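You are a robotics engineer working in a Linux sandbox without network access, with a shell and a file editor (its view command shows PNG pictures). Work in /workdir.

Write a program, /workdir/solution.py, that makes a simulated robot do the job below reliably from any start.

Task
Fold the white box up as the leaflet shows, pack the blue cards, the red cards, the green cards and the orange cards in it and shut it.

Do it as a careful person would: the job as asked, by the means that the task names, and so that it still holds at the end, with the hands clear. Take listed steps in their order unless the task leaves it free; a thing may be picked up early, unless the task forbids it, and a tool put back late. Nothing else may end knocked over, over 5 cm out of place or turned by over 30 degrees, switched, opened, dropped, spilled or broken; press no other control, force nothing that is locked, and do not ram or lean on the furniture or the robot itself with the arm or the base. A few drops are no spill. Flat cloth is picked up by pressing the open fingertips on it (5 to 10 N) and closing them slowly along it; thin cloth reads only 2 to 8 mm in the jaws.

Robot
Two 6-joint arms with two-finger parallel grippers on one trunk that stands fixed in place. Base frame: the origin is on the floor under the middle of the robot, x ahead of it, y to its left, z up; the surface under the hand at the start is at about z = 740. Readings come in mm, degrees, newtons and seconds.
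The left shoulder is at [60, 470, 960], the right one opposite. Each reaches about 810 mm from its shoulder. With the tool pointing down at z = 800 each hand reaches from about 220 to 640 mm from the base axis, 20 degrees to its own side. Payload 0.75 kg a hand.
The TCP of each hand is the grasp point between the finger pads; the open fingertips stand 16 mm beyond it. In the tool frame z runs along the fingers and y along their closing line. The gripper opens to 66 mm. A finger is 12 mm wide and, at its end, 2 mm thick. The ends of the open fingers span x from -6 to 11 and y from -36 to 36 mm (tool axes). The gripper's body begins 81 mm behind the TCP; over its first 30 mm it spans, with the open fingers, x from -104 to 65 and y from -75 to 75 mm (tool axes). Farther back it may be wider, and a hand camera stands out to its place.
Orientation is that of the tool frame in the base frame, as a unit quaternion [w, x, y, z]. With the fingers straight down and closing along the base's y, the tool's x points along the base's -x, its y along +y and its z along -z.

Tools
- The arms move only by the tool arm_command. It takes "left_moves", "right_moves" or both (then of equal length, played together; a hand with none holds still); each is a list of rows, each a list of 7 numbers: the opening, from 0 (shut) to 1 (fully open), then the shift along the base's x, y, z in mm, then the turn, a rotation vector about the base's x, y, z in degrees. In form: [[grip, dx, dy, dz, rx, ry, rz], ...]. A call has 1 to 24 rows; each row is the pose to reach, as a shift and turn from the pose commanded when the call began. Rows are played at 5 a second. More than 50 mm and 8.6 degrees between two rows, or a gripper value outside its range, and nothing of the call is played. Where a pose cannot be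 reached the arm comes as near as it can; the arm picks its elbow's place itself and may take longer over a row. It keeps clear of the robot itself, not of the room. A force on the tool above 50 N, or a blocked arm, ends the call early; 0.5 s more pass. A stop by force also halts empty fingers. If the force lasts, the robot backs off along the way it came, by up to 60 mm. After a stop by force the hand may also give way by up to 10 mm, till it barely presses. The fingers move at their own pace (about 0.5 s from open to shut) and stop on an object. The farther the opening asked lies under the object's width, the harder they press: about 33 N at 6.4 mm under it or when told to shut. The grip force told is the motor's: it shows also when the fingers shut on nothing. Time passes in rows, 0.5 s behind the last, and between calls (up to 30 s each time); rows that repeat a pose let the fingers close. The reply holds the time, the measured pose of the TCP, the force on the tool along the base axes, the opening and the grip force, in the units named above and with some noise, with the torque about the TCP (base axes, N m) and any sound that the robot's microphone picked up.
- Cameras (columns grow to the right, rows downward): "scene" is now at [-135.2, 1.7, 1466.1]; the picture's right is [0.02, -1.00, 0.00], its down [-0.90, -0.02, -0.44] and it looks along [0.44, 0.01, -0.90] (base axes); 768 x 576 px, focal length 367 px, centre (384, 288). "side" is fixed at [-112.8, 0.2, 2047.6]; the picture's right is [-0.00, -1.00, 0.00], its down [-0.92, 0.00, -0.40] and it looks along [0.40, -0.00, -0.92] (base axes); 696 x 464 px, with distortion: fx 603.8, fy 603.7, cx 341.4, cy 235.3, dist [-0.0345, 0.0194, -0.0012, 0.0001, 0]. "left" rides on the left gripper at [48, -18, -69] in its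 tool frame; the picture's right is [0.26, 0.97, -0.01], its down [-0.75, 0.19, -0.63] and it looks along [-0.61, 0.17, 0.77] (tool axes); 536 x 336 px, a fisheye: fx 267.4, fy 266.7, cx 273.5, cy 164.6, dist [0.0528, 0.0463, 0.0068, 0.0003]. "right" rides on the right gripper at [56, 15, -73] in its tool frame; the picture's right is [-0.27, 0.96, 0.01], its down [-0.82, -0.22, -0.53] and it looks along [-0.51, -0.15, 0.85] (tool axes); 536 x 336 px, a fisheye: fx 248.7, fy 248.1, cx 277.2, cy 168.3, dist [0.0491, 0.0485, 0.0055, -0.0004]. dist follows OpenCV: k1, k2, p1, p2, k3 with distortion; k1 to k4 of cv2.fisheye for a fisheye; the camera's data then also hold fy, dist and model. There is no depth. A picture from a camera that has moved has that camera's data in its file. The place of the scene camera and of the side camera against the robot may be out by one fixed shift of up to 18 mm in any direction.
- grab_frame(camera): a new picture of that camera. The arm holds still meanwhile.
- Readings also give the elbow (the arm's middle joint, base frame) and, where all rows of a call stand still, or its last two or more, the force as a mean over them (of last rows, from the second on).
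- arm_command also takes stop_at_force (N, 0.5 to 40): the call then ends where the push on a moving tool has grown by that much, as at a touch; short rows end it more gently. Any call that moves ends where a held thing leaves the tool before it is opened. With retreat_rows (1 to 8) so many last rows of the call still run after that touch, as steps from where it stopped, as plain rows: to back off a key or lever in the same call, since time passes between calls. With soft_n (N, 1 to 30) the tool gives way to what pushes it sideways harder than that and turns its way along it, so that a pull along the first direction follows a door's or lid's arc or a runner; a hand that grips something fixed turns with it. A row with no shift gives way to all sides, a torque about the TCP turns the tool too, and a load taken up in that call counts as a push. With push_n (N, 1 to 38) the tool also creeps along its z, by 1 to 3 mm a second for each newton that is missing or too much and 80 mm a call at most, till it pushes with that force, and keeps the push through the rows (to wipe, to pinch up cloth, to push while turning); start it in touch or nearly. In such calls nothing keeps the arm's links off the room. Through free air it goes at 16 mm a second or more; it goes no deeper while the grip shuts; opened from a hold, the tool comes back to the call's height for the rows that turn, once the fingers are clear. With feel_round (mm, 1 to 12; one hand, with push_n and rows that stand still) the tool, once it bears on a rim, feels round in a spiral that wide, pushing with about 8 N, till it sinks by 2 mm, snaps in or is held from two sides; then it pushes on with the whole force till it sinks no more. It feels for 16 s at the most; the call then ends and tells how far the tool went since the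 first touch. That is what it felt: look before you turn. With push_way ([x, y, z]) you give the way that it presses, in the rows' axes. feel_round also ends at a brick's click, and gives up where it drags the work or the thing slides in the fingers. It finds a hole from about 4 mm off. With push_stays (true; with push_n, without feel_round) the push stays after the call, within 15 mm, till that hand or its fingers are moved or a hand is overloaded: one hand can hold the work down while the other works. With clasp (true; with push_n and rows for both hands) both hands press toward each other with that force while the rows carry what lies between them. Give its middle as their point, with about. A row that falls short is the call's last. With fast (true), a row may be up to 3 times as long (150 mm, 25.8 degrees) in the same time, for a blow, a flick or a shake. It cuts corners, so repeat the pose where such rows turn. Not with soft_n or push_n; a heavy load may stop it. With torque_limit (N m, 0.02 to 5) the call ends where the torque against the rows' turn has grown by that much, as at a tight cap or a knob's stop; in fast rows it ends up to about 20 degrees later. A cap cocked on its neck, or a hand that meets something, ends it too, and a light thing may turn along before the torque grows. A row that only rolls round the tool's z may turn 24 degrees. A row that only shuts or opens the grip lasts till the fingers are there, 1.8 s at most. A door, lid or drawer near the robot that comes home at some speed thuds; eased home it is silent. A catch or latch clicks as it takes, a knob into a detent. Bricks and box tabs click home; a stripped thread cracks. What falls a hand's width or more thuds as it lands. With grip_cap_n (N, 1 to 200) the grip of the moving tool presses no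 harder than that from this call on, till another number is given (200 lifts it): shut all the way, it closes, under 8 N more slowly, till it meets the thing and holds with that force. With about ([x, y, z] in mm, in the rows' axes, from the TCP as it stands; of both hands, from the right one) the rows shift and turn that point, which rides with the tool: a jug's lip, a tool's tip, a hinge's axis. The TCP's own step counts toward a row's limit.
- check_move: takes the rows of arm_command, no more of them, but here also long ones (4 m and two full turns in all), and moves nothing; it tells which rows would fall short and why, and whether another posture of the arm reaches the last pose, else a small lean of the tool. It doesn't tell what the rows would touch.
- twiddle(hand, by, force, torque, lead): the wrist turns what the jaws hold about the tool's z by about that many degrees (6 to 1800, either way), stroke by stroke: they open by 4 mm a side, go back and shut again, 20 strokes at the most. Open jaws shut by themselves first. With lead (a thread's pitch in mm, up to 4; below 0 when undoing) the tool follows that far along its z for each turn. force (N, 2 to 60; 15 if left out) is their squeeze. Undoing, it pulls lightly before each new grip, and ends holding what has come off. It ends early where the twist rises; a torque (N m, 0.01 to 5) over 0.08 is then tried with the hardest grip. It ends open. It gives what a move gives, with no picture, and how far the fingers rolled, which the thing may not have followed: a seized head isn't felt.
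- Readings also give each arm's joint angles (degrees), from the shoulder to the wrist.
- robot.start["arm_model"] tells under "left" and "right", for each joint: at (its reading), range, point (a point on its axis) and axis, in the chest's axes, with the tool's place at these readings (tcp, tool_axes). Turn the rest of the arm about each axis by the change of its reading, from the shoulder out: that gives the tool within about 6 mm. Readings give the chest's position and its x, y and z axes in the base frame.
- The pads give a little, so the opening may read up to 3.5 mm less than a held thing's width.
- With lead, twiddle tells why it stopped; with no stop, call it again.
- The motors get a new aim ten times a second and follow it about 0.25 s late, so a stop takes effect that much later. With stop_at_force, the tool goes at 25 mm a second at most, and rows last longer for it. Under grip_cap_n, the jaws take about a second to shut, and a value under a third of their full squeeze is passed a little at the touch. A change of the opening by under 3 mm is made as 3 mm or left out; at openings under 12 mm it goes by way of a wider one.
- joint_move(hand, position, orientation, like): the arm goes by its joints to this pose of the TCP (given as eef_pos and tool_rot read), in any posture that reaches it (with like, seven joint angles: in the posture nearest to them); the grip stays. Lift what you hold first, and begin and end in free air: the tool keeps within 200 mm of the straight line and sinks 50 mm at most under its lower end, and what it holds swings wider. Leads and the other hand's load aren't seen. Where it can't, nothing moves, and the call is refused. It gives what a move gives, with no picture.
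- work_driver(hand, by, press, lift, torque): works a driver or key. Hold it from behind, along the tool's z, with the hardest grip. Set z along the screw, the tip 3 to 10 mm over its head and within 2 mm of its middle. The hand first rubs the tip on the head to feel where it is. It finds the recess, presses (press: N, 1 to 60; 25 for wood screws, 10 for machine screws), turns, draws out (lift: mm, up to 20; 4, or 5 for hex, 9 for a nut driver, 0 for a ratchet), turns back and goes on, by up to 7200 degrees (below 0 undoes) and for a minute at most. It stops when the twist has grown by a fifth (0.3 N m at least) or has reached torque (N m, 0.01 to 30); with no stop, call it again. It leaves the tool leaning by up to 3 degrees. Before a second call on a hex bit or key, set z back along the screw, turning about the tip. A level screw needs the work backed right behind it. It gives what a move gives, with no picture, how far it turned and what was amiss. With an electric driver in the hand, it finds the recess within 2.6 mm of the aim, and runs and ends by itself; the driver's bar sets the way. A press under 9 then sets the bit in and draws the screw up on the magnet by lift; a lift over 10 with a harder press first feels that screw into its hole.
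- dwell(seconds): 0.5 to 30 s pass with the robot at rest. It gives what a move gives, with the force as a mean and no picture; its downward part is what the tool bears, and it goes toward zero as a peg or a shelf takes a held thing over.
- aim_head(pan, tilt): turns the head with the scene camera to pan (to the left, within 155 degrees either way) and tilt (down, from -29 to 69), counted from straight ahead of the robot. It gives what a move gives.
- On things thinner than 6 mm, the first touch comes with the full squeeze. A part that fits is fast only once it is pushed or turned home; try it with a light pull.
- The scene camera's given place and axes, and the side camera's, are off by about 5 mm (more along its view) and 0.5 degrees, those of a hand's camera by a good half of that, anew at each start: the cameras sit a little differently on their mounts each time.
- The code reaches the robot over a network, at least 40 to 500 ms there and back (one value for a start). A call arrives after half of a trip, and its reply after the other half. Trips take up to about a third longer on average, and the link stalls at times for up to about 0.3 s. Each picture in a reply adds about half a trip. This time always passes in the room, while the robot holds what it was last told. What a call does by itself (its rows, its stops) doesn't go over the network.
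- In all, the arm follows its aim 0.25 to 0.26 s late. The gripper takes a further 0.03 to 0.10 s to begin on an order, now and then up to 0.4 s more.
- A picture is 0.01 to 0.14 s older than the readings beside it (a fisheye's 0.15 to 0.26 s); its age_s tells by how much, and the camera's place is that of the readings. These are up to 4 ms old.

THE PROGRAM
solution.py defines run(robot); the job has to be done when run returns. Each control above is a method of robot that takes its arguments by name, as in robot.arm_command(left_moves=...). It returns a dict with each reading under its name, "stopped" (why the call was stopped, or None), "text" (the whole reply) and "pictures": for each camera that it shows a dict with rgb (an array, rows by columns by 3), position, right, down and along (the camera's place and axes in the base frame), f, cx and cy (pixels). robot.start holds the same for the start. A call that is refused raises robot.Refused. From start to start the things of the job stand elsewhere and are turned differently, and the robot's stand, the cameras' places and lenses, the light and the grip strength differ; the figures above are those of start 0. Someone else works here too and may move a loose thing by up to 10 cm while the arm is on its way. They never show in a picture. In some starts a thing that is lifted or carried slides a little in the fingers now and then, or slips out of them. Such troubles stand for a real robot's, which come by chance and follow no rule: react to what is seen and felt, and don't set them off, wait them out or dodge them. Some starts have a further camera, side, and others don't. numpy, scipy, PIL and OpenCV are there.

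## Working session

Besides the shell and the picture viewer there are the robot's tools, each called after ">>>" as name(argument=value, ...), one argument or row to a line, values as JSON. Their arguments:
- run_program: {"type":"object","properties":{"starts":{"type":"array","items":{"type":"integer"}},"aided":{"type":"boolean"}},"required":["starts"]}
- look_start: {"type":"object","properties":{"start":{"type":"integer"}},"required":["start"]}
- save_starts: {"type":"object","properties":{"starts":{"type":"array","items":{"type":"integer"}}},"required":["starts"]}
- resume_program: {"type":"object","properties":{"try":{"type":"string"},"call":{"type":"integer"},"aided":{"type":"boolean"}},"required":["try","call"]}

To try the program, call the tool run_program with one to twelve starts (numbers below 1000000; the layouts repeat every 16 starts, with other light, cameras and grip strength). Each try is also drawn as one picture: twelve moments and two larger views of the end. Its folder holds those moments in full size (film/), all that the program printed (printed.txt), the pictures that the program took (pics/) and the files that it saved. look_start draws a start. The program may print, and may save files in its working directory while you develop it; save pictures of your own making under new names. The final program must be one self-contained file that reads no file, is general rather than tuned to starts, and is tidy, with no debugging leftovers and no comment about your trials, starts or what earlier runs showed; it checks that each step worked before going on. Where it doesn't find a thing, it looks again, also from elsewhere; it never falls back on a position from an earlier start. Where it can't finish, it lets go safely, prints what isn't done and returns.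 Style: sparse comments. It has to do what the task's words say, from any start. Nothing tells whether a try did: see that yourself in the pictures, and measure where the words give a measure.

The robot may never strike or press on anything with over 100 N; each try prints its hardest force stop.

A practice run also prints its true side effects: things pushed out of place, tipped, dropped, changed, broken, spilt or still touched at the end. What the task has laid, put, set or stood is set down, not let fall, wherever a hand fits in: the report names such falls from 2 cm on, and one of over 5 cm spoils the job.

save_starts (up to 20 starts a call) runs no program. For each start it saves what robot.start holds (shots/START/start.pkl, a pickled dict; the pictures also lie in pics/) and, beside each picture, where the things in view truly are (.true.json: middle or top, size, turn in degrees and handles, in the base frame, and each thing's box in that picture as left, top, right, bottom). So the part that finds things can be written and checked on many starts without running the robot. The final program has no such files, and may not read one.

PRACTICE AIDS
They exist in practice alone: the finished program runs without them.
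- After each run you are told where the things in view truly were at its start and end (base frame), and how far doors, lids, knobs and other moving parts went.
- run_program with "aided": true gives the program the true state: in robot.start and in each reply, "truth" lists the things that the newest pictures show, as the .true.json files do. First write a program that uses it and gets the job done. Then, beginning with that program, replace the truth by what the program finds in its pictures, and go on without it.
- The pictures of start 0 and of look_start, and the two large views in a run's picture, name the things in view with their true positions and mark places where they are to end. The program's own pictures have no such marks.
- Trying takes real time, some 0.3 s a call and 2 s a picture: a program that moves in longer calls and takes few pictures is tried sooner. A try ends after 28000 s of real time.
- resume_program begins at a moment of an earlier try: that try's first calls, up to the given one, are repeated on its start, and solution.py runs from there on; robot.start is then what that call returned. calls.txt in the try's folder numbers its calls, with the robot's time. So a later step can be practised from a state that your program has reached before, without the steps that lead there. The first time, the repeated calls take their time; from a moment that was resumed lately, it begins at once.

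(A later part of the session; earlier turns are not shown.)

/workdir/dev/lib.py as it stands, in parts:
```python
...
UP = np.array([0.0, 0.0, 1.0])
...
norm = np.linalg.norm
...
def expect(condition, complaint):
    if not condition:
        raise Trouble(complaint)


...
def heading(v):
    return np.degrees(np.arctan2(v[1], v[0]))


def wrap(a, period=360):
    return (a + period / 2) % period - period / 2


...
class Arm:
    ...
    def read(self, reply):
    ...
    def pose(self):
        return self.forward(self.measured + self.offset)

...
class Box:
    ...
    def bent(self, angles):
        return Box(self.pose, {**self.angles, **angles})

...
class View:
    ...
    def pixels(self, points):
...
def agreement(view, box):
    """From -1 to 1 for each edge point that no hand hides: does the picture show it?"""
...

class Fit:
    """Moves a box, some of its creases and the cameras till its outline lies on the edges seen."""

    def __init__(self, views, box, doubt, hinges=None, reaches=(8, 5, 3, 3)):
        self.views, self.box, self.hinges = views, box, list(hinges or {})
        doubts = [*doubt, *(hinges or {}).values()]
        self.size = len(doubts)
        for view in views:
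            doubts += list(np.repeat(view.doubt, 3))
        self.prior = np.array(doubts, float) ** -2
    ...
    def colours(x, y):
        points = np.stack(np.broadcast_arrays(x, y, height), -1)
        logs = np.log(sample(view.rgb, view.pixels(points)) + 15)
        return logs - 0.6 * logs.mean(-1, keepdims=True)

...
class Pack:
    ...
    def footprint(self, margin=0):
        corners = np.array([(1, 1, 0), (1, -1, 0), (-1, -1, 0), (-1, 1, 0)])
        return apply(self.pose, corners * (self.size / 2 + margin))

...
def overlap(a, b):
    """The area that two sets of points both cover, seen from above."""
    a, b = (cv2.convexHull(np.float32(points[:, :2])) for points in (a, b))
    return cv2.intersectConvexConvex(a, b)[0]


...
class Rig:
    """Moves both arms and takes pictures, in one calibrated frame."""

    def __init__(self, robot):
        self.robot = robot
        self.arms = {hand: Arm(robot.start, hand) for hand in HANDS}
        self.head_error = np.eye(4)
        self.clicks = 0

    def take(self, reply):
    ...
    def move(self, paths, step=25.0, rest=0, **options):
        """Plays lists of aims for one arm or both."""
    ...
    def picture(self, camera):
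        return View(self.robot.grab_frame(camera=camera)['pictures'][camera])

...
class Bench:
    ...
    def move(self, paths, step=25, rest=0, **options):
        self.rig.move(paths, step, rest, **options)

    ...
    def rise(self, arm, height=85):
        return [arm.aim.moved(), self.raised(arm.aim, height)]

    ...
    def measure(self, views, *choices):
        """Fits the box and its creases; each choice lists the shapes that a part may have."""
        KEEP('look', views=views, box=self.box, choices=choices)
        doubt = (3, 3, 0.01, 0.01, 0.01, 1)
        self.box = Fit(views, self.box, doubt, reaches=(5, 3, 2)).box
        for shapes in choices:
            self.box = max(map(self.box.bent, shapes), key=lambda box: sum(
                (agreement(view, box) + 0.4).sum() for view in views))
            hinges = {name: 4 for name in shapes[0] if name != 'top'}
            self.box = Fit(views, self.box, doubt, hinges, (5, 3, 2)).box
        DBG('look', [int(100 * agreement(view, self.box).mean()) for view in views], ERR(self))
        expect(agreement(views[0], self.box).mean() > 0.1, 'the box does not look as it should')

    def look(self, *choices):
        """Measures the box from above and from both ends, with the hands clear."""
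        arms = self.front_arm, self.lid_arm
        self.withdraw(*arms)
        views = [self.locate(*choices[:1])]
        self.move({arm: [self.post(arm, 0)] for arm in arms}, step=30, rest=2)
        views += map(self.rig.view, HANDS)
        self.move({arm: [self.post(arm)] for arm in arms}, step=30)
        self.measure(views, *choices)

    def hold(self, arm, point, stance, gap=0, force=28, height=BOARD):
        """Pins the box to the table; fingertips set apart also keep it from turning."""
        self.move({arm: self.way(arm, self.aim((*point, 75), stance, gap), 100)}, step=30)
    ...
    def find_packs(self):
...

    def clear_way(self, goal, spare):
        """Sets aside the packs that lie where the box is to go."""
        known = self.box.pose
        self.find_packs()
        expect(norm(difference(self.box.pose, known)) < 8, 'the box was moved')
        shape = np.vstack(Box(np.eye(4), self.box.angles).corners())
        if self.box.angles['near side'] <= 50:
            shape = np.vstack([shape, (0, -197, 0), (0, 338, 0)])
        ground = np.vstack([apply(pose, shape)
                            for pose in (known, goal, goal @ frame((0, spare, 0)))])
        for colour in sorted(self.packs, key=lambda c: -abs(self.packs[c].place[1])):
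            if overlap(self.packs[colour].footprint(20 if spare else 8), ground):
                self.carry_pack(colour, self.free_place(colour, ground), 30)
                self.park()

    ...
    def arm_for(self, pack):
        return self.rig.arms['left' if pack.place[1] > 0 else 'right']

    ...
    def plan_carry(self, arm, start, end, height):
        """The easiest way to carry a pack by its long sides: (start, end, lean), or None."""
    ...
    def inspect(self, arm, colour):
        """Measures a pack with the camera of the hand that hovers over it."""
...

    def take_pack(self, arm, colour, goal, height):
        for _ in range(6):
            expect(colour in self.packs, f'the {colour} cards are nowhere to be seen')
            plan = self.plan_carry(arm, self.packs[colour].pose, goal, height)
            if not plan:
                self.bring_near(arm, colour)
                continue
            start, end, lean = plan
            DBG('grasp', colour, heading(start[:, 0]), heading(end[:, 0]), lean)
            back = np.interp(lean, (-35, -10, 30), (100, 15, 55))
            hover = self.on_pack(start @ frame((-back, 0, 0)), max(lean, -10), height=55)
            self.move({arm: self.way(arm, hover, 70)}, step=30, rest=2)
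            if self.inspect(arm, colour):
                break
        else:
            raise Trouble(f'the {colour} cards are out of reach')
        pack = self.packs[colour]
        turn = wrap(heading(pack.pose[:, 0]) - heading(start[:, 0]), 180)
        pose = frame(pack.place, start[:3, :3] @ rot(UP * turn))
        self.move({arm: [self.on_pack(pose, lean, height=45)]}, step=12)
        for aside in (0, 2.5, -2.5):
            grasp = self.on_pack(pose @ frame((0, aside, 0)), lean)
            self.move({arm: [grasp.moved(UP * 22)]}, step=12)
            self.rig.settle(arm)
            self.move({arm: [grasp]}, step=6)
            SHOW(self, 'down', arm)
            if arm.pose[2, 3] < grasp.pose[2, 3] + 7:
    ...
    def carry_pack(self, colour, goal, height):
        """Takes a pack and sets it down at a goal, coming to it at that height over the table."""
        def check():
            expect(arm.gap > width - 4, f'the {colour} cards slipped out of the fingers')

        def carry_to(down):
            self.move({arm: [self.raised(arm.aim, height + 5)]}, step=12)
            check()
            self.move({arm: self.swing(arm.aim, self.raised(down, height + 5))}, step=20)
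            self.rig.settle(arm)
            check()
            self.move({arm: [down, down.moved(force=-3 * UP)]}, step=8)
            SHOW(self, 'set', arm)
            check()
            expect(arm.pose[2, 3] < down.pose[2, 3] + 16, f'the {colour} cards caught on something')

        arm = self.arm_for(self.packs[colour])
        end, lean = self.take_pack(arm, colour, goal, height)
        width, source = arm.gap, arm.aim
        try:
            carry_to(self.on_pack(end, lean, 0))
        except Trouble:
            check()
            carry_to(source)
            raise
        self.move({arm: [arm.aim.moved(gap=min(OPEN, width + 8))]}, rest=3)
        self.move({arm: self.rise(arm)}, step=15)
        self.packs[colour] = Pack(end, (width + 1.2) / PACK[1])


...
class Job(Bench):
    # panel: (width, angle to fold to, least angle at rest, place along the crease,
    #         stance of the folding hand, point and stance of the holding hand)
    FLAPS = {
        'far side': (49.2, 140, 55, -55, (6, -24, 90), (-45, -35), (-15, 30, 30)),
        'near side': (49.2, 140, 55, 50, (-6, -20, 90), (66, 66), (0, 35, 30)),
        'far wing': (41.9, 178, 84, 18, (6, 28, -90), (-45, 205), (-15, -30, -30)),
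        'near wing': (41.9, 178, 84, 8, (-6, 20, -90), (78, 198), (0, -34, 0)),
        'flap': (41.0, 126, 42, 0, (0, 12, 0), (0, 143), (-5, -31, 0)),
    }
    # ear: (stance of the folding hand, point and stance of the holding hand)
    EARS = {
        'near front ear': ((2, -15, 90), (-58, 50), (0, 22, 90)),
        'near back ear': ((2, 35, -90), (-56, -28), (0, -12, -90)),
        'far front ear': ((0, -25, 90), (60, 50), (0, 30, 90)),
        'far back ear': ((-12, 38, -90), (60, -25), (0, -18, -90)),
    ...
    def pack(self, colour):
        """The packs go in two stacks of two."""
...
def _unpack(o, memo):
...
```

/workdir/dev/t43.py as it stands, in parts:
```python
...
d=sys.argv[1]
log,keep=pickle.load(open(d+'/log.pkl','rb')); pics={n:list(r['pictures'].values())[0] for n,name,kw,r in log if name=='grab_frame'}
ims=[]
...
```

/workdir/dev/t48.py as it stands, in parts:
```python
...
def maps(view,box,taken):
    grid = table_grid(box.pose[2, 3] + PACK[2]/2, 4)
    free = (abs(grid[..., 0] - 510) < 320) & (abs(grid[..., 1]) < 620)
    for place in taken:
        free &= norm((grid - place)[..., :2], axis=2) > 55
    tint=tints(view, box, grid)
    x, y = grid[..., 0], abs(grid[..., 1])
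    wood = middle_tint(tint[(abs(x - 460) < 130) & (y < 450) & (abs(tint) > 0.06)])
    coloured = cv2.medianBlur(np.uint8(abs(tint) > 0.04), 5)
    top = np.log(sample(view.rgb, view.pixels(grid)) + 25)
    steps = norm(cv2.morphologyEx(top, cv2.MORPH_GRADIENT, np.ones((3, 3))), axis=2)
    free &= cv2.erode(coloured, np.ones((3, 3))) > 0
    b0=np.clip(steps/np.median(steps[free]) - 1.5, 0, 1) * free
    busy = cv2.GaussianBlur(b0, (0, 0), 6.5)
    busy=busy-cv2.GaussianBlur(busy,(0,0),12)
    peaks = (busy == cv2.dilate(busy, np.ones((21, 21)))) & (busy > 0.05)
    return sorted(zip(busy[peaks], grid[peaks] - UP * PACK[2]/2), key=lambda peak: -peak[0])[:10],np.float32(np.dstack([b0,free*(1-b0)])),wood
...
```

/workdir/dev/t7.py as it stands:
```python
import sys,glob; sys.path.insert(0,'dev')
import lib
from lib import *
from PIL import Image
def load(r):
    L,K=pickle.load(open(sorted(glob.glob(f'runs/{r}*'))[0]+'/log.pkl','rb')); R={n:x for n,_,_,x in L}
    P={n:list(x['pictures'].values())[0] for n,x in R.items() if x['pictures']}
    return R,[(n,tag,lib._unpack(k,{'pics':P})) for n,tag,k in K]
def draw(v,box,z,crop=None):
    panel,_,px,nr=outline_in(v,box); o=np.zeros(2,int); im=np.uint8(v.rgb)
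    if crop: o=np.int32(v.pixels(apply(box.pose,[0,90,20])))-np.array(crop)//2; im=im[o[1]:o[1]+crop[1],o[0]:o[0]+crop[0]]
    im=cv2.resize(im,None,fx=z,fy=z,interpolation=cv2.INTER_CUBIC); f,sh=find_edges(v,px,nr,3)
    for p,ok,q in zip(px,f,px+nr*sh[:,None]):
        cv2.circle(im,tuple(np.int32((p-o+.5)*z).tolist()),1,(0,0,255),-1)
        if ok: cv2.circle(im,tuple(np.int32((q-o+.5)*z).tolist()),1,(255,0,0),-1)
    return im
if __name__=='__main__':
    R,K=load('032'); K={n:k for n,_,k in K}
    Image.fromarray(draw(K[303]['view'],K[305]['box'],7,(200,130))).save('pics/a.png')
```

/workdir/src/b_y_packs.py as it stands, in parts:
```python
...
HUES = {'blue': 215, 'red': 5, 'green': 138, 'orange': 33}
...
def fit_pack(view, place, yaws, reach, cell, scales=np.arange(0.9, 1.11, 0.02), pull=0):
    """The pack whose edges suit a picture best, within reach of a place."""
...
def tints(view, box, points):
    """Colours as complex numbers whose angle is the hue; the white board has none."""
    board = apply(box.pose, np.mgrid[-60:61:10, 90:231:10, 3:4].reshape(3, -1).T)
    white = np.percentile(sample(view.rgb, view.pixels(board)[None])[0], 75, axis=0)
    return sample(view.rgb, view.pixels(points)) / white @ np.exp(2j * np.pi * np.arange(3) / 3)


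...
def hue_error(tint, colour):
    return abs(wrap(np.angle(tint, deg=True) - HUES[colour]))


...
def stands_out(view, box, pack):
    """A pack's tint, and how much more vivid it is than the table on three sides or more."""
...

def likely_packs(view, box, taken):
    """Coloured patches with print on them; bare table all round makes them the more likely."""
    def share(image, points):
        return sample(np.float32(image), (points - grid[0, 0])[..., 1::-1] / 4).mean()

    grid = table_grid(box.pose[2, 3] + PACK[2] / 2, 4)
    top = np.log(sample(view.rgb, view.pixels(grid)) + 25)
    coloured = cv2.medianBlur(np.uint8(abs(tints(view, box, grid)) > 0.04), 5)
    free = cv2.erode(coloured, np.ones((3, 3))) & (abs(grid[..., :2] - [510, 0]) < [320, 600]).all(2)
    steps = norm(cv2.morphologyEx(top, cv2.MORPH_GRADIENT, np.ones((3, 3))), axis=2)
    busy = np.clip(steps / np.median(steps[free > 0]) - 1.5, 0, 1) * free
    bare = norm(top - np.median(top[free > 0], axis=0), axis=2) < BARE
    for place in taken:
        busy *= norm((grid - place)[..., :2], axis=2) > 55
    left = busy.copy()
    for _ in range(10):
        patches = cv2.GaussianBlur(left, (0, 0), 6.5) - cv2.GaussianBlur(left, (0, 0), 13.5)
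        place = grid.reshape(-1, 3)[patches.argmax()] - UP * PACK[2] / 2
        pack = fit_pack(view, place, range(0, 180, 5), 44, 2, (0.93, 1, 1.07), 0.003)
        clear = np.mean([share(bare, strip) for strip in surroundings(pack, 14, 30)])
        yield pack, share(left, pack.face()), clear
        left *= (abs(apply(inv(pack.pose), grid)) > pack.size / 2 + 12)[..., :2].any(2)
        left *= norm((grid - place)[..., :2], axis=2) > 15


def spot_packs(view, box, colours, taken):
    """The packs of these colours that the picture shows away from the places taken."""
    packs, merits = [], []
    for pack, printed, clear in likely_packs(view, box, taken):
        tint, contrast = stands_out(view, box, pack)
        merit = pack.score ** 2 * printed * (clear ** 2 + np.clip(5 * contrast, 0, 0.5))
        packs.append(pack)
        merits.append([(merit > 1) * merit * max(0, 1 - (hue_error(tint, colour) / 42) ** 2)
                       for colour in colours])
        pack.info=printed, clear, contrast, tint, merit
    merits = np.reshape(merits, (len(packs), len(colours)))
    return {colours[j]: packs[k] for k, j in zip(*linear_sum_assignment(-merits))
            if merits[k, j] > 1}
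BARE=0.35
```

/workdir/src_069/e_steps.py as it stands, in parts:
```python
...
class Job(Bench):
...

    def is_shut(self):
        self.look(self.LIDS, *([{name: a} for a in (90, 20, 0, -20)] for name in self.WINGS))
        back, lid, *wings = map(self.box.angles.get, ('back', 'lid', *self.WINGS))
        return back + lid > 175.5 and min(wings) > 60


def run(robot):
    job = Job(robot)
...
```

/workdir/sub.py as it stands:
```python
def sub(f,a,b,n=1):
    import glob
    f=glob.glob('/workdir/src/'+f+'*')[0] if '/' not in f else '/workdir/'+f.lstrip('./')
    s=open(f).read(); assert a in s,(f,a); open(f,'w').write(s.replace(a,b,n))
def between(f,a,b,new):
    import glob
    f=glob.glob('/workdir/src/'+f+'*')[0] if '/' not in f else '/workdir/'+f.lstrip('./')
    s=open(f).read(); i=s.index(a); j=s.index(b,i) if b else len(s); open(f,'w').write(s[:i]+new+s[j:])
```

View /workdir/pics/a.png

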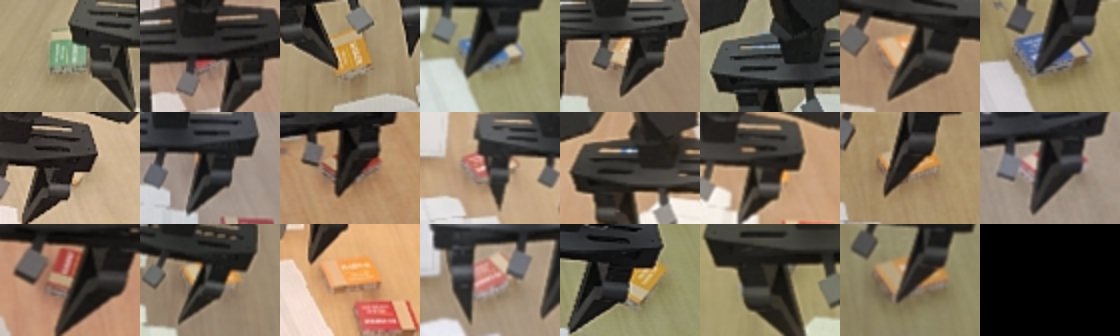

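```bash
cd /workdir && python3 - <<'E'
from sub import *
sub('b_y',"""        merit = pack.score ** 2 * printed * (clear ** 2 + np.clip(5 * contrast, 0, 0.5))
        packs.append(pack)
        merits.append([(merit > 1) * merit * max(0, 1 - (hue_error(tint, colour) / 42) ** 2)
                       for colour in colours])
        pack.info=printed, clear, contrast, tint, merit
    merits = np.reshape(merits, (len(packs), len(colours)))
    return {colours[j]: packs[k] for k, j in zip(*linear_sum_assignment(-merits))
            if merits[k, j] > 1}
BARE=0.35
""","""        merit = pack.score ** 2 * printed * min(1.3, clear ** 2 + 6 * max(0, contrast))
        packs.append(pack)
        merits.append([merit * max(0, 1 - (hue_error(tint, colour) / 42) ** 2)
                       for colour in colours])
    merits = np.reshape(merits, (len(packs), len(colours)))
    merits *= merits > 1.15
    return {colours[j]: packs[k] for k, j in zip(*linear_sum_assignment(-merits)) if merits[k, j]}
""")
sub('b_y',"< BARE","< 0.35")
sub('b_y',"""    coloured = cv2.medianBlur(np.uint8(abs(tints(view, box, grid)) > 0.04), 5)
    free = cv2.erode(coloured, np.ones((3, 3))) & (abs(grid[..., :2] - [510, 0]) < [320, 600]).all(2)
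""","""    coloured = cv2.medianBlur(np.uint8(abs(tints(view, box, grid)) > 0.04), 5)
    free = cv2.erode(coloured, np.ones((3, 3))) > 0
    free &= (abs(grid[..., 0] - 510) < 320) & (abs(grid[..., 1]) < 600)
""")
sub('b_y',"steps[free > 0]","steps[free]"); sub('b_y',"top[free > 0]","top[free]")
sub('b_y',"""    left = busy.copy()
""","")
s=open('src/b_y_packs.py').read(); i=s.index('def likely_packs'); j=s.index('def spot_packs')
s=s[:i]+s[i:j].replace('left','busy')+s[j:]; open('src/b_y_packs.py','w').write(s)
E
./build all
cat > dev/t51.py <<'E'
import sys,time; sys.path.insert(0,'dev')
from t7 import *
from multiprocessing import Pool
cv2.setNumThreads(1)
def f(d):
    r=d[5:]; out=[]; ins=[]; N=0
    try: R,K=load(r)
    except Exception: return out,ins,N
    for n,t,k in K:
        T={c:k['truth'].get(c+' cards') for c in HUES}
        if t not in('packs','inspect'): continue
        off=k['box'].pose[:2,3]-k['truth']['white box']['centre'][:2]
        err=lambda p,c:(int(norm(p.place[:2]-off-T[c]['centre'][:2])),int(wrap(heading(p.pose[:,0])-T[c]['yaw']-90*(T[c]['size'][1]>T[c]['size'][0]),180)))
        if t=='packs' and 'wanted' in k and all(T.values()):
            N+=1; P=spot_packs(k['view'],k['box'],k['wanted'],k['taken'])
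            for c in k['wanted']:
                e=err(P[c],c) if c in P else None
                if not e or e[0]>18 or abs(e[1])>12: out.append((r,n,c,e,np.int32(T[c]['centre']).tolist()))
        if t=='inspect' and T[k['colour']]:
            p=k['pack']; q=fit_pack(k['view'],p.place,heading(p.pose[:, 0]) + np.arange(-90, 90, 5),40,2,(0.93,1,1.07),0.005)
            tint,con=stands_out(k['view'],k['box'],q)
            ins.append((round(float(q.score),2),r,n,k['colour'],err(p,k['colour']),err(q,k['colour'])))
    return out,ins,N
if __name__=='__main__':
    O=Pool(2).map(f,sorted(d for a in sys.argv[1:] for d in glob.glob('runs/'+a+'*')),1)
    print(sum(o[2] for o in O),*[x for o in O for x in o[0]],sep='\n')
    I=sorted(x for o in O for x in o[1]); ok=lambda x:x[5][0]<8 and abs(x[5][1])<6
    print(len(I),'good',*[x for x in I if ok(x)][:10],'bad',*[x for x in I if not ok(x)],sep='\n ')
E
timeout 570 python3 dev/t51.py 060 064 067 069
```

```text
380
242
 good
 (1.53, '064_start22', 519, 'orange', (9, 1), (3, 1))
 (1.54, '064_start22', 506, 'orange', (9, 1), (3, 1))
 (1.63, '069_start45', 475, 'orange', (1, 0), (3, 0))
 (1.66, '064_start22', 532, 'orange', (7, 1), (3, 1))
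 (1.71, '060_start15', 471, 'orange', (9, -2), (6, -2))
 (1.77, '064_start32', 517, 'orange', (2, 1), (1, 1))
 (1.82, '064_start28', 39, 'red', (3, 0), (0, 0))
 (1.82, '064_start32', 479, 'red', (3, 1), (1, 1))
 (1.84, '064_start32', 498, 'green', (7, 0), (7, 0))
 (1.86, '067_start25', 548, 'red', (1, 1), (2, 1))
 bad
 (0.97, '069_start41', 43, 'green', (100, -1), (58, 9))
 (1.07, '067_start21', 474, 'red', (59, -5), (71, 85))
 (1.17, '069_start40', 71, 'green', (69, 2), (61, -88))
 (1.21, '067_start19', 38, 'orange', (71, 5), (33, 85))
 (1.49, '069_start33', 390, 'blue', (74, 1), (38, 81))
 (1.79, '064_start31', 489, 'orange', (6, -1), (9, -1))
 (1.93, '069_start47', 459, 'orange', (7, 0), (8, 0))
 (2.11, '069_start33', 392, 'blue', (34, 85), (24, -90))
 (2.26, '069_start33', 394, 'blue', (24, 89), (21, 89))
 (2.45, '064_start22', 61, 'orange', (10, 3), (8, 3))
 (2.49, '064_start32', 464, 'blue', (4, 0), (8, 0))
 (2.66, '060_start14', 435, 'red', (2, 1), (8, 1))
 (2.67, '069_start38', 396, 'blue', (10, 1), (8, 1))
 (2.89, '060_start15', 417, 'blue', (12, -1), (9, -1))/workdir/dev/lib.py:706: RuntimeWarning: divide by zero encountered in divide
  return sample(view.rgb, view.pixels(points)) / white @ np.exp(2j * np.pi * np.arange(3) / 3)
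/workdir/dev/lib.py:706: RuntimeWarning: invalid value encountered in matmul
  return sample(view.rgb, view.pixels(points)) / white @ np.exp(2j * np.pi * np.arange(3) / 3)
numpy/_core/fromnumeric.py:3860: RuntimeWarning: Mean of empty slice.
  return _methods._mean(a, axis=axis, dtype=dtype,
numpy/_core/_methods.py:144: RuntimeWarning: invalid value encountered in scalar divide
  ret = ret.dtype.type(ret / rcount)
/workdir/dev/lib.py:706: RuntimeWarning: invalid value encountered in divide
  return sample(view.rgb, view.pixels(points)) / white @ np.exp(2j * np.pi * np.arange(3) / 3)
/workdir/dev/lib.py:706: RuntimeWarning: divide by zero encountered in divide
  return sample(view.rgb, view.pixels(points)) / white @ np.exp(2j * np.pi * np.arange(3) / 3)
/workdir/dev/lib.py:706: RuntimeWarning: invalid value encountered in matmul
  return sample(view.rgb, view.pixels(points)) / white @ np.exp(2j * np.pi * np.arange(3) / 3)
/workdir/dev/lib.py:706: RuntimeWarning: invalid value encountered in divide
  return sample(view.rgb, view.pixels(points)) / white @ np.exp(2j * np.pi * np.arange(3) / 3)
numpy/_core/fromnumeric.py:3860: RuntimeWarning: Mean of empty slice.
  return _methods._mean(a, axis=axis, dtype=dtype,
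numpy/_core/_methods.py:144: RuntimeWarning: invalid value encountered in scalar divide
  ret = ret.dtype.type(ret / rcount)
```

```bash
cd /workdir; grep -n -E "inspect|grasp|packs|TROUBLE|AGAIN|down|lies" runs/069_start33/log.txt | cut -c1-220 | head -40; python3 - <<'E'
import sys; sys.path.insert(0,'dev')
from t7 import *
R,K=load('069_start33'); ims=[]
for n,t,k in K:
    if t=='inspect' and n in (390,392,394):
        p=k['pack']; v=k['view']; q=fit_pack(v,p.place,heading(p.pose[:, 0]) + np.arange(-90, 90, 5),40,2,(0.93,1,1.07),0.005)
        im=np.uint8(v.rgb).copy(); cv2.polylines(im,[np.int32(v.pixels(q.footprint()+UP*18))],True,(255,0,0),1); ims.append(im); print(k['truth']['blue cards'])
cv2.imwrite('pics/a.png',np.hstack(ims)[...,::-1])
E
```

```text
7:36 packs b(2 -1 0 -2) s2.4 o(-5 3 -1 -2) s1.9 g(3 -3 -3 -2) s1.9 r(-3 2 1 -2) s2.4
8:36 grasp orange 90.0 0.0 0
9:38 inspect 223 o(-2 0 0 -1) s1.6
10:44 down (45 -256 7) d(2 0 3) F(2 -1 3) g66.0 | 
12:53 grasp blue -55.0 0.0 0
13:55 inspect 303 b(5 -1 -1 -1) s2.1
14:61 down (-2 389 7) d(1 -2 1) F(0 0 2) g66.0 | 
42:202 packs b(6 -2 -1 -2) s2.4 o(-6 3 -1 -2) s1.8 g(3 -3 -3 -2) s1.9 r(-3 2 1 -2) s2.4
77:310 packs b(4 -2 -1 -2) s2.4 o(-6 3 -1 -2) s1.8 g(3 -3 -3 -2) s1.9 r(-3 2 1 -2) s2.4
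91:372 packs b(4 -2 -1 -2) s2.4 o(-6 3 -1 -2) s1.8 g(5 -3 -3 -2) s1.9 r(-3 2 1 -2) s2.4
93:388 packs b(6 -2 -1 -2) s2.4 o(-4 3 -1 -2) s1.8 g(3 -3 -3 -2) s1.9 r(-3 2 1 -2) s2.3
94:388 grasp blue 0.0 89.4 20
95:390 inspect 149 b(15 -32 85 3) s1.3
96:390 grasp blue -96.0 89.4 20
97:392 inspect 211 b(17 -19 89 3) s1.5
98:392 grasp blue -92.0 89.4 20
99:394 inspect 226 b(17 -18 89 2) s1.5
100:398 down (63 430 20) d(1 0 12) F(-7 0 26) g66.0 | 
101:402 down (64 431 20) d(0 0 12) F(-15 2 27) g66.0 | 
102:404 down (60 431 20) d(0 0 12) F(-6 -1 27) g66.0 | 
103:404 TROUBLE packing the blue cards a finger landed on the blue cards | 
104:408 AGAIN packing the blue cards
105:410 packs b(5 -2 1 -2) s2.4 o(-4 3 -1 -2) s1.8 g(3 -3 -3 -2) s1.9 r(-3 2 1 -2) s2.3
106:410 grasp blue 0.0 89.4 20
107:412 inspect 296 b(5 -1 -1 -1) s2.0
108:416 down (47 443 8) d(0 0 1) F(1 -1 3) g66.0 | 
111:425 lies b(1 -3 -1 0) s0.0
113:427 packs o(-4 3 -1 -2) s1.8 g(3 -3 -3 -2) s1.9 r(-3 2 1 -2) s2.3
114:427 grasp red -95.0 -90.7 20
115:429 inspect 245 r(-2 2 0 -1) s1.6
116:432 down (41 -359 7) d(0 0 1) F(2 0 2) g64.4 | 
119:443 lies r(-1 2 0 0) s0.0
121:445 packs o(-4 3 -1 -2) s1.8 g(3 -3 -3 -2) s1.9
122:445 grasp green 10.0 -90.7 -20
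123:447 inspect 261 g(4 -4 -1 -1) s1.8
124:453 down (209 361 9) d(0 -1 1) F(-1 0 2) g65.8 | 
127:464 lies g(-2 -2 -1 0) s0.0
129:466 packs o(-4 3 -1 -2) s1.8
130:466 grasp orange 0.0 89.4 -10
131:468 inspect 213 o(-3 1 -1 -1) s1.6
{'name': 'blue cards', 'centre': [453.0, 421.0, 753.0], 'size': [81.0, 53.0, 17.0], 'yaw': -1.0, 'tilt': 0, 'foot_top_z': [745.0, 761.0]}
{'name': 'blue cards', 'centre': [453.0, 421.0, 753.0], 'size': [81.0, 53.0, 17.0], 'yaw': -1.0, 'tilt': 0, 'foot_top_z': [745.0, 761.0]}
{'name': 'blue cards', 'centre': [453.0, 421.0, 753.0], 'size': [81.0, 53.0, 17.0], 'yaw': -1.0, 'tilt': 0, 'foot_top_z': [745.0, 761.0]}
```

View /workdir/pics/a.png

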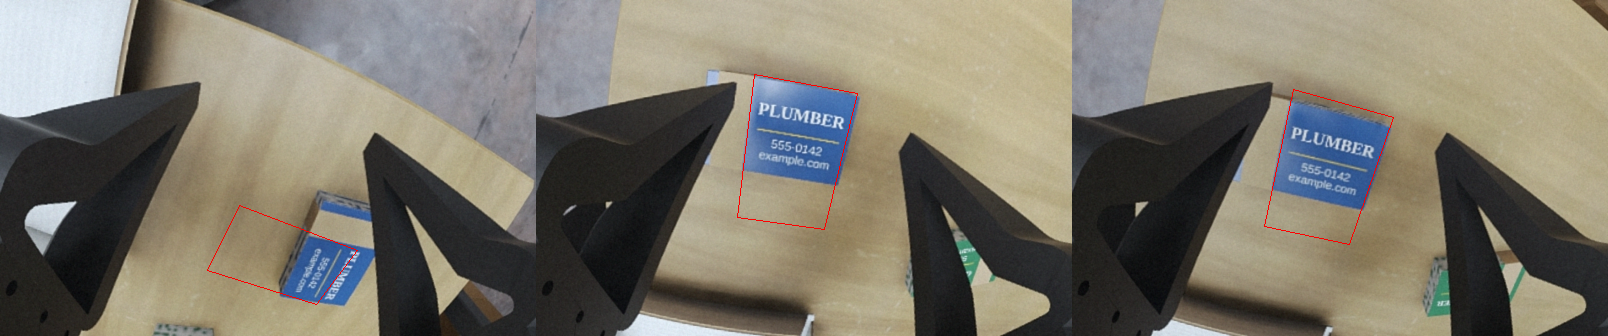

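```bash
cd /workdir && python3 - <<'E'
from sub import *
sub('d_',"""    def take_pack(self, arm, colour, goal, height):
        for _ in range(6):
            expect(colour in self.packs, f'the {colour} cards are nowhere to be seen')
            plan = self.plan_carry(arm, self.packs[colour].pose, goal, height)
""","""    def take_pack(self, arm, colour, goal, height):
        doubted = False
        for _ in range(7):
            plan = self.plan_carry(arm, self.seen(colour).pose, goal, height)
""")
sub('d_',"""            if self.inspect(arm, colour):
                break
        else:""","""            if self.inspect(arm, colour):
                break
            doubted = not doubted
            if doubted:
                self.move({arm: self.rise(arm, 130)})
                self.find_packs()
        else:""")
sub('d_',"""        arm = self.arm_for(self.packs[colour])
        end, lean""","""        arm = self.arm_for(self.seen(colour))
        end, lean""")
sub('d_',"""            if overlap(self.packs[colour].footprint(20""","""            if overlap(self.seen(colour).footprint(20""")
sub('d_',"""    def clear_way(self, goal, spare):""","""    def seen(self, colour):
        expect(colour in self.packs, f'the {colour} cards are nowhere to be seen')
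        return self.packs[colour]

    def clear_way(self, goal, spare):""")
E
./build all
cat > dev/t42.py <<'E'
import pickle,numpy as np,sys,re,glob
from multiprocessing import Pool
G={'__name__':'x'}; exec(open('dev/lib.py').read(),G); globals().update({k:v for k,v in G.items() if k[:2]!='__'}); G['DBG']=lambda *a:0
cv2.setNumThreads(1)
def f(d):
    log,keep=pickle.load(open(d+'/log.pkl','rb')); pics={n:list(r['pictures'].values())[0] for n,name,kw,r in log if name=='grab_frame'}
    looks=[(n,k) for n,t,k in keep if t=='look' and len(k['views'])==3]
    job=object.__new__(Job); s=d[5:]
    k=_unpack(looks[-1][1],{'pics':pics}); job.box=k['box']; G['_S']['truth']=k['truth']
    try: job.measure(k['views'],Job.LIDS)
    except Exception as e: return s+' exc'
    a=job.box.angles
    if a['back']+a['lid']<170: return ''
    sc=lambda b:np.array([(agreement(v,b)+0.4).sum() for v in k['views']]); base=job.box.bent({'near wing':90,'far wing':90}); s0=sc(base)
    s+=' %.0f %.0f'%(a['back'],a['lid'])
    for name in Job.WINGS: s+=' |'+' '.join(str(np.int32(sc(base.bent({name:x}))-s0).tolist()).replace(' ','') for x in (20,0,-20))
    return s
for s in Pool(2).map(f,sys.argv[1:],1):
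    if s: print(s)
E
timeout 500 python3 dev/t42.py runs/064* runs/067* runs/069* 2>&1 | grep -v Warn
```

```text
064_start17 87 91 |[2,-84,0] [-20,-82,0] [-16,-84,0] |[-76,-91,-58] [-86,-92,-61] [-86,-92,-63]
064_start20 87 92 |[-13,-6,-9] [-44,-5,-10] [-10,0,-12] |[-90,-19,-98] [-113,-37,-113] [-117,-38,-116]
064_start22 87 90 |[-20,-44,0] [-8,-47,0] [-11,-48,0] |[-72,-77,-72] [-77,-80,-73] [-79,-81,-73]
064_start28 87 90 |[-42,-87,-4] [-51,-85,0] [-34,-72,0] |[-73,-82,-58] [-79,-84,-60] [-80,-84,-60]
064_start29 87 90 |[-12,-98,0] [15,-99,-1] [0,-100,-1] |[-73,-85,-61] [-81,-89,-63] [-83,-88,-63]
064_start30 87 91 |[-33,-74,-6] [-44,-76,-5] [-20,-77,-4] |[-75,-85,-58] [-81,-84,-60] [-84,-79,-62]
064_start31 87 94 |[-14,-29,0] [-20,-32,0] [-17,-38,0] |[-64,-87,-4] [-81,-103,-16] [-106,-109,-40]
064_start32 87 91 |[-37,-79,0] [-44,-78,0] [-29,-67,0] |[-78,-90,-70] [-85,-90,-72] [-85,-91,-73]
067_start18 87 91 |[-18,-61,-8] [-12,-63,-7] [11,-64,-3] |[-74,-89,-48] [-84,-94,-50] [-87,-94,-51]
067_start19 88 90 |[-31,-67,-7] [-34,-69,-8] [-20,-70,-8] |[-65,-71,-47] [-71,-74,-48] [-72,-75,-48]
067_start21 87 94 |[-15,-39,-5] [-15,-63,-5] [-15,-69,0] |[-56,-84,-6] [-76,-111,-23] [-102,-116,-47]
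067_start23 88 89 |[-34,-79,-1] [-41,-81,-3] [-37,-82,-3] |[14,5,12] [60,25,16] [70,49,22]
067_start25 88 90 |[-39,-57,0] [-51,-61,0] [-34,-64,0] |[-74,-86,-69] [-80,-88,-71] [-82,-88,-73]
067_start26 87 94 |[-9,-22,-5] [-10,-28,-5] [-9,-34,0] |[-54,-43,-5] [-71,-58,-16] [-99,-64,-43]
067_start27 87 91 |[-31,-54,-2] [-36,-56,0] [-22,-56,0] |[-72,-87,-58] [-80,-90,-58] [-83,-89,-58]
069_start33 86 94 |[20,-32,0] [-21,-52,0] [-15,-53,0] |[-60,-85,-9] [-115,-108,-50] [-116,-110,-51]
069_start34 87 91 |[-31,-57,-9] [-39,-57,-8] [-21,-59,-5] |[-74,-91,-43] [-85,-95,-45] [-86,-96,-45]
069_start35 87 91 |[-26,-60,-8] [-31,-61,-9] [-7,-62,-10] |[-76,-87,-45] [-82,-91,-47] [-84,-90,-47]
069_start36 87 90 |[-34,0,-3] [-42,-1,-6] [-13,-1,-7] |[-75,-57,-84] [-82,-57,-86] [-85,-60,-87]
069_start37 87 94 |[-16,-35,0] [-20,-56,0] [-8,-67,0] |[-60,-71,-5] [-80,-96,-21] [-112,-100,-43]
069_start38 86 95 |[3,0,0] [-5,0,0] [-11,0,0] |[-61,-43,-2] [-74,-59,-10] [-91,-63,-28]
069_start39 87 91 |[-34,-90,-8] [-35,-89,-10] [-24,-88,-9] |[-70,-85,-56] [-79,-86,-58] [-81,-88,-57]
069_start40 87 90 |[-27,-75,-2] [-24,-78,0] [-17,-79,0] |[-64,-74,-54] [-68,-78,-56] [-69,-79,-57]
069_start45 87 91 |[-37,-83,-1] [-20,-82,-2] [-28,-84,-2] |[-74,-86,-61] [-80,-85,-63] [-81,-88,-64]
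069_start46 87 91 |[-38,-80,-6] [-47,-83,-8] [-32,-84,-8] |[-78,-92,-60] [-85,-94,-62] [-87,-96,-62]
069_start47 87 92 |[-41,-34,-6] [-49,-39,-6] [-20,-39,-4] |[-79,-89,-72] [-87,-91,-72] [-89,-88,-73]
```

```bash
cd /workdir && python3 - <<'E'
from sub import *
sub('b_v',"""class Fit:
""",'''def support(views, box):
    return sum((agreement(view, box) + 0.4).sum() for view in views)


class Fit:
''')
sub('d_',"""            self.box = max(map(self.box.bent, shapes), key=lambda box: sum(
                (agreement(view, box) + 0.4).sum() for view in views))
""","""            self.box = max(map(self.box.bent, shapes), key=lambda box: support(views, box))
""")
sub('d_',"""        self.measure(views, *choices)

""","""        self.measure(views, *choices)
        return views

""")
between('e_',"    def is_shut(self):","\n\ndef run","""    def is_shut(self):
        views = self.look(self.LIDS)
        inside = self.box.bent(dict.fromkeys(self.WINGS, 90))
        outside = [inside.bent({name: angle}) for name in self.WINGS for angle in (0, -20)]
        return (inside.angles['back'] + inside.angles['lid'] > 175.5
                and max(support(views, box) for box in outside) < support(views, inside) + 30)
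""")
E
tail -32 src/e_steps.py; cat sub.py; ./build all && timeout 200 ./dry | tail -5; timeout 300 ./smoke | tail -8
```

```text
        SHOW(self, 'tuck', helper)
        self.move({helper: [on_flap(a, 108, 3.5) for a in np.linspace(lid, 166 - back, 6)],
                   arm: [*(self.behind(90, a, (0, -4, -3)) for a in np.linspace(ajar, 79, 6)),
                         self.behind(90, 82, (0, -4, -4))]}, rest=2)
        SHOW(self, 'in', helper)
        self.move({helper: [self.before(-80, 60, 20), self.before(-95, 70, 20)],
                   arm: [self.behind(90, 82, -4 * UP)]}, step=8)
        self.box.angles.update(back=90, lid=80, flap=95)
        back, lid, flap = glance(range(72, 88), (40, 50, 55, 60, 95))
        expect(back + lid > 166.5 and flap > 72, 'the flap did not go in')

    def is_shut(self):
        views = self.look(self.LIDS)
        inside = self.box.bent(dict.fromkeys(self.WINGS, 90))
        outside = [inside.bent({name: angle}) for name in self.WINGS for angle in (0, -20)]
        return (inside.angles['back'] + inside.angles['lid'] > 175.5
                and max(support(views, box) for box in outside) < support(views, inside) + 30)


def run(robot):
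    job = Job(robot)
    steps = job.steps()
    try:
        while steps:
            job.insist(*steps[0])
            steps.pop(0)
    except Unfinished:
        print('Not done:', ', '.join(step[0] for step in steps))
    try:
        job.park()
    except Trouble as trouble:
        print(f'parking the hands: {trouble}')
def sub(f,a,b,n=1):
    import glob
    f=glob.glob('/workdir/src/'+f+'*')[0] if '/' not in f else '/workdir/'+f.lstrip('./')
    s=open(f).read(); assert a in s,(f,a); open(f,'w').write(s.replace(a,b,n))
def between(f,a,b,new):
    import glob
    f=glob.glob('/workdir/src/'+f+'*')[0] if '/' not in f else '/workdir/'+f.lstrip('./')
    s=open(f).read(); i=s.index(a); j=s.index(b,i) if b else len(s); open(f,'w').write(s[:i]+new+s[j:])
234 ['l'] nearwing fold_flap:16>pry:23 {'hands': 13}
235 ['l'] nearwing fold_flap:16>pry:23 {'hands': 12}
236 ['l'] nearwing fold_flap:16>pry:23 {'hands': 12}
237 ['l', 'r'] nearwing fold_flap:16>pry:36 {'lim': 7}
242 ['r'] nearwing fold_flap:24>withdraw:3 {'lim': 7}
538 tuck (-74 -305 223) d(-74 -238 135) F(-1 0 -2) g66.0 | 
539 in (-74 -305 223) d(-74 -236 166) F(-1 0 -2) g66.0 | 
543 look [12, -70] err 0.6 -0.3 y-0.2 fs+83 ns+62 back+86 lid+80 flap+95 nbe+68| 
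547 shut (-74 -305 223) d(-74 -251 168) F(-1 0 -2) g66.0 | 
555 look [77, -47, -57] err 0.8 0.0 y0.1 fs+83 ns+62 flap+48 nbe+68| 
555 AGAIN shutting the lid
556 DONE
Traceback (most recent call last):
  File "/workdir/./dry", line 60, in <module>
    main(job,RESUME[0]); print('dry ok: %d moves, %d s'%(rig.robot.n,rig.robot.t))
    ~~~~^^^^^^^^^^^^^^^
  File "solution.py", line 1965, in main
    job.insist(*s, tries=TRIES)
    ~~~~~~~~~~^^^^^^^^^^^^^^^^^
  File "/workdir/./dry", line 57, in insist
    def insist(s,w,act,chk,*a,**k): STEP[0]=SLUG(w); ins(s,w,act,chk and (lambda *a:(chk(*a),True)[1]),*a,**k)
                                                     ~~~^^^^^^^^^^^^^^^^^^^^^^^^^^^^^^^^^^^^^^^^^^^^^^^^^^^^^^
  File "solution.py", line 1385, in insist
    if attempt(check, *args) if check else smooth:
       ~~~~~~~^^^^^^^^^^^^^^
  File "solution.py", line 1375, in attempt
    return call(*args) in (None, True)
           ~~~~^^^^^^^
  File "/workdir/./dry", line 57, in <lambda>
    def insist(s,w,act,chk,*a,**k): STEP[0]=SLUG(w); ins(s,w,act,chk and (lambda *a:(chk(*a),True)[1]),*a,**k)
                                                                                     ~~~^^^^
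  File "solution.py", line 1835, in is_shut
    and max(support(views, box) for box in outside) < support(views, inside) + 30)
        ~~~^^^^^^^^^^^^^^^^^^^^^^^^^^^^^^^^^^^^^^^^
  File "solution.py", line 1835, in <genexpr>
    and max(support(views, box) for box in outside) < support(views, inside) + 30)
            ~~~~~~~^^^^^^^^^^^^
  File "solution.py", line 490, in support
    return sum((agreement(view, box) + 0.4).sum() for view in views)
                                                              ^^^^^
TypeError: 'NoneType' object is not iterable
```

```bash
cd /workdir && grep -n "look" dry
```

```text
52:def look(s,*c): A=s.front_arm,s.lid_arm; s.withdraw(*A); s.move({a:[s.post(a,0),s.post(a)] for a in A})
58:Job.is_packed=lambda s,c:s.park(); Job.look=look; Job.measure=Rig.view=lambda *a:None; Job.confirm=Job.locate=lambda s:None; Job.find_packs=fp; Job.inspect=lambda *a:True; Job.insist=insist; job.slips=dict.fromkeys(PANELS,int(os.environ.get('SLIPS',0))); job.park(); RESUME=('finding',)
```

```bash
cd /workdir && sed -i '52s/$/; return []/' dry && timeout 200 ./dry | tail -2; TRIES=5 ./build all; rm -rf src_070; cp -r src src_070; df -h /workdir /tmp | tail -2
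```

```text
DONE
dry ok: 353 moves, 912 s
/dev/vda        252G   13G   69G  16% /
/dev/vda        252G   13G   69G  16% /
```

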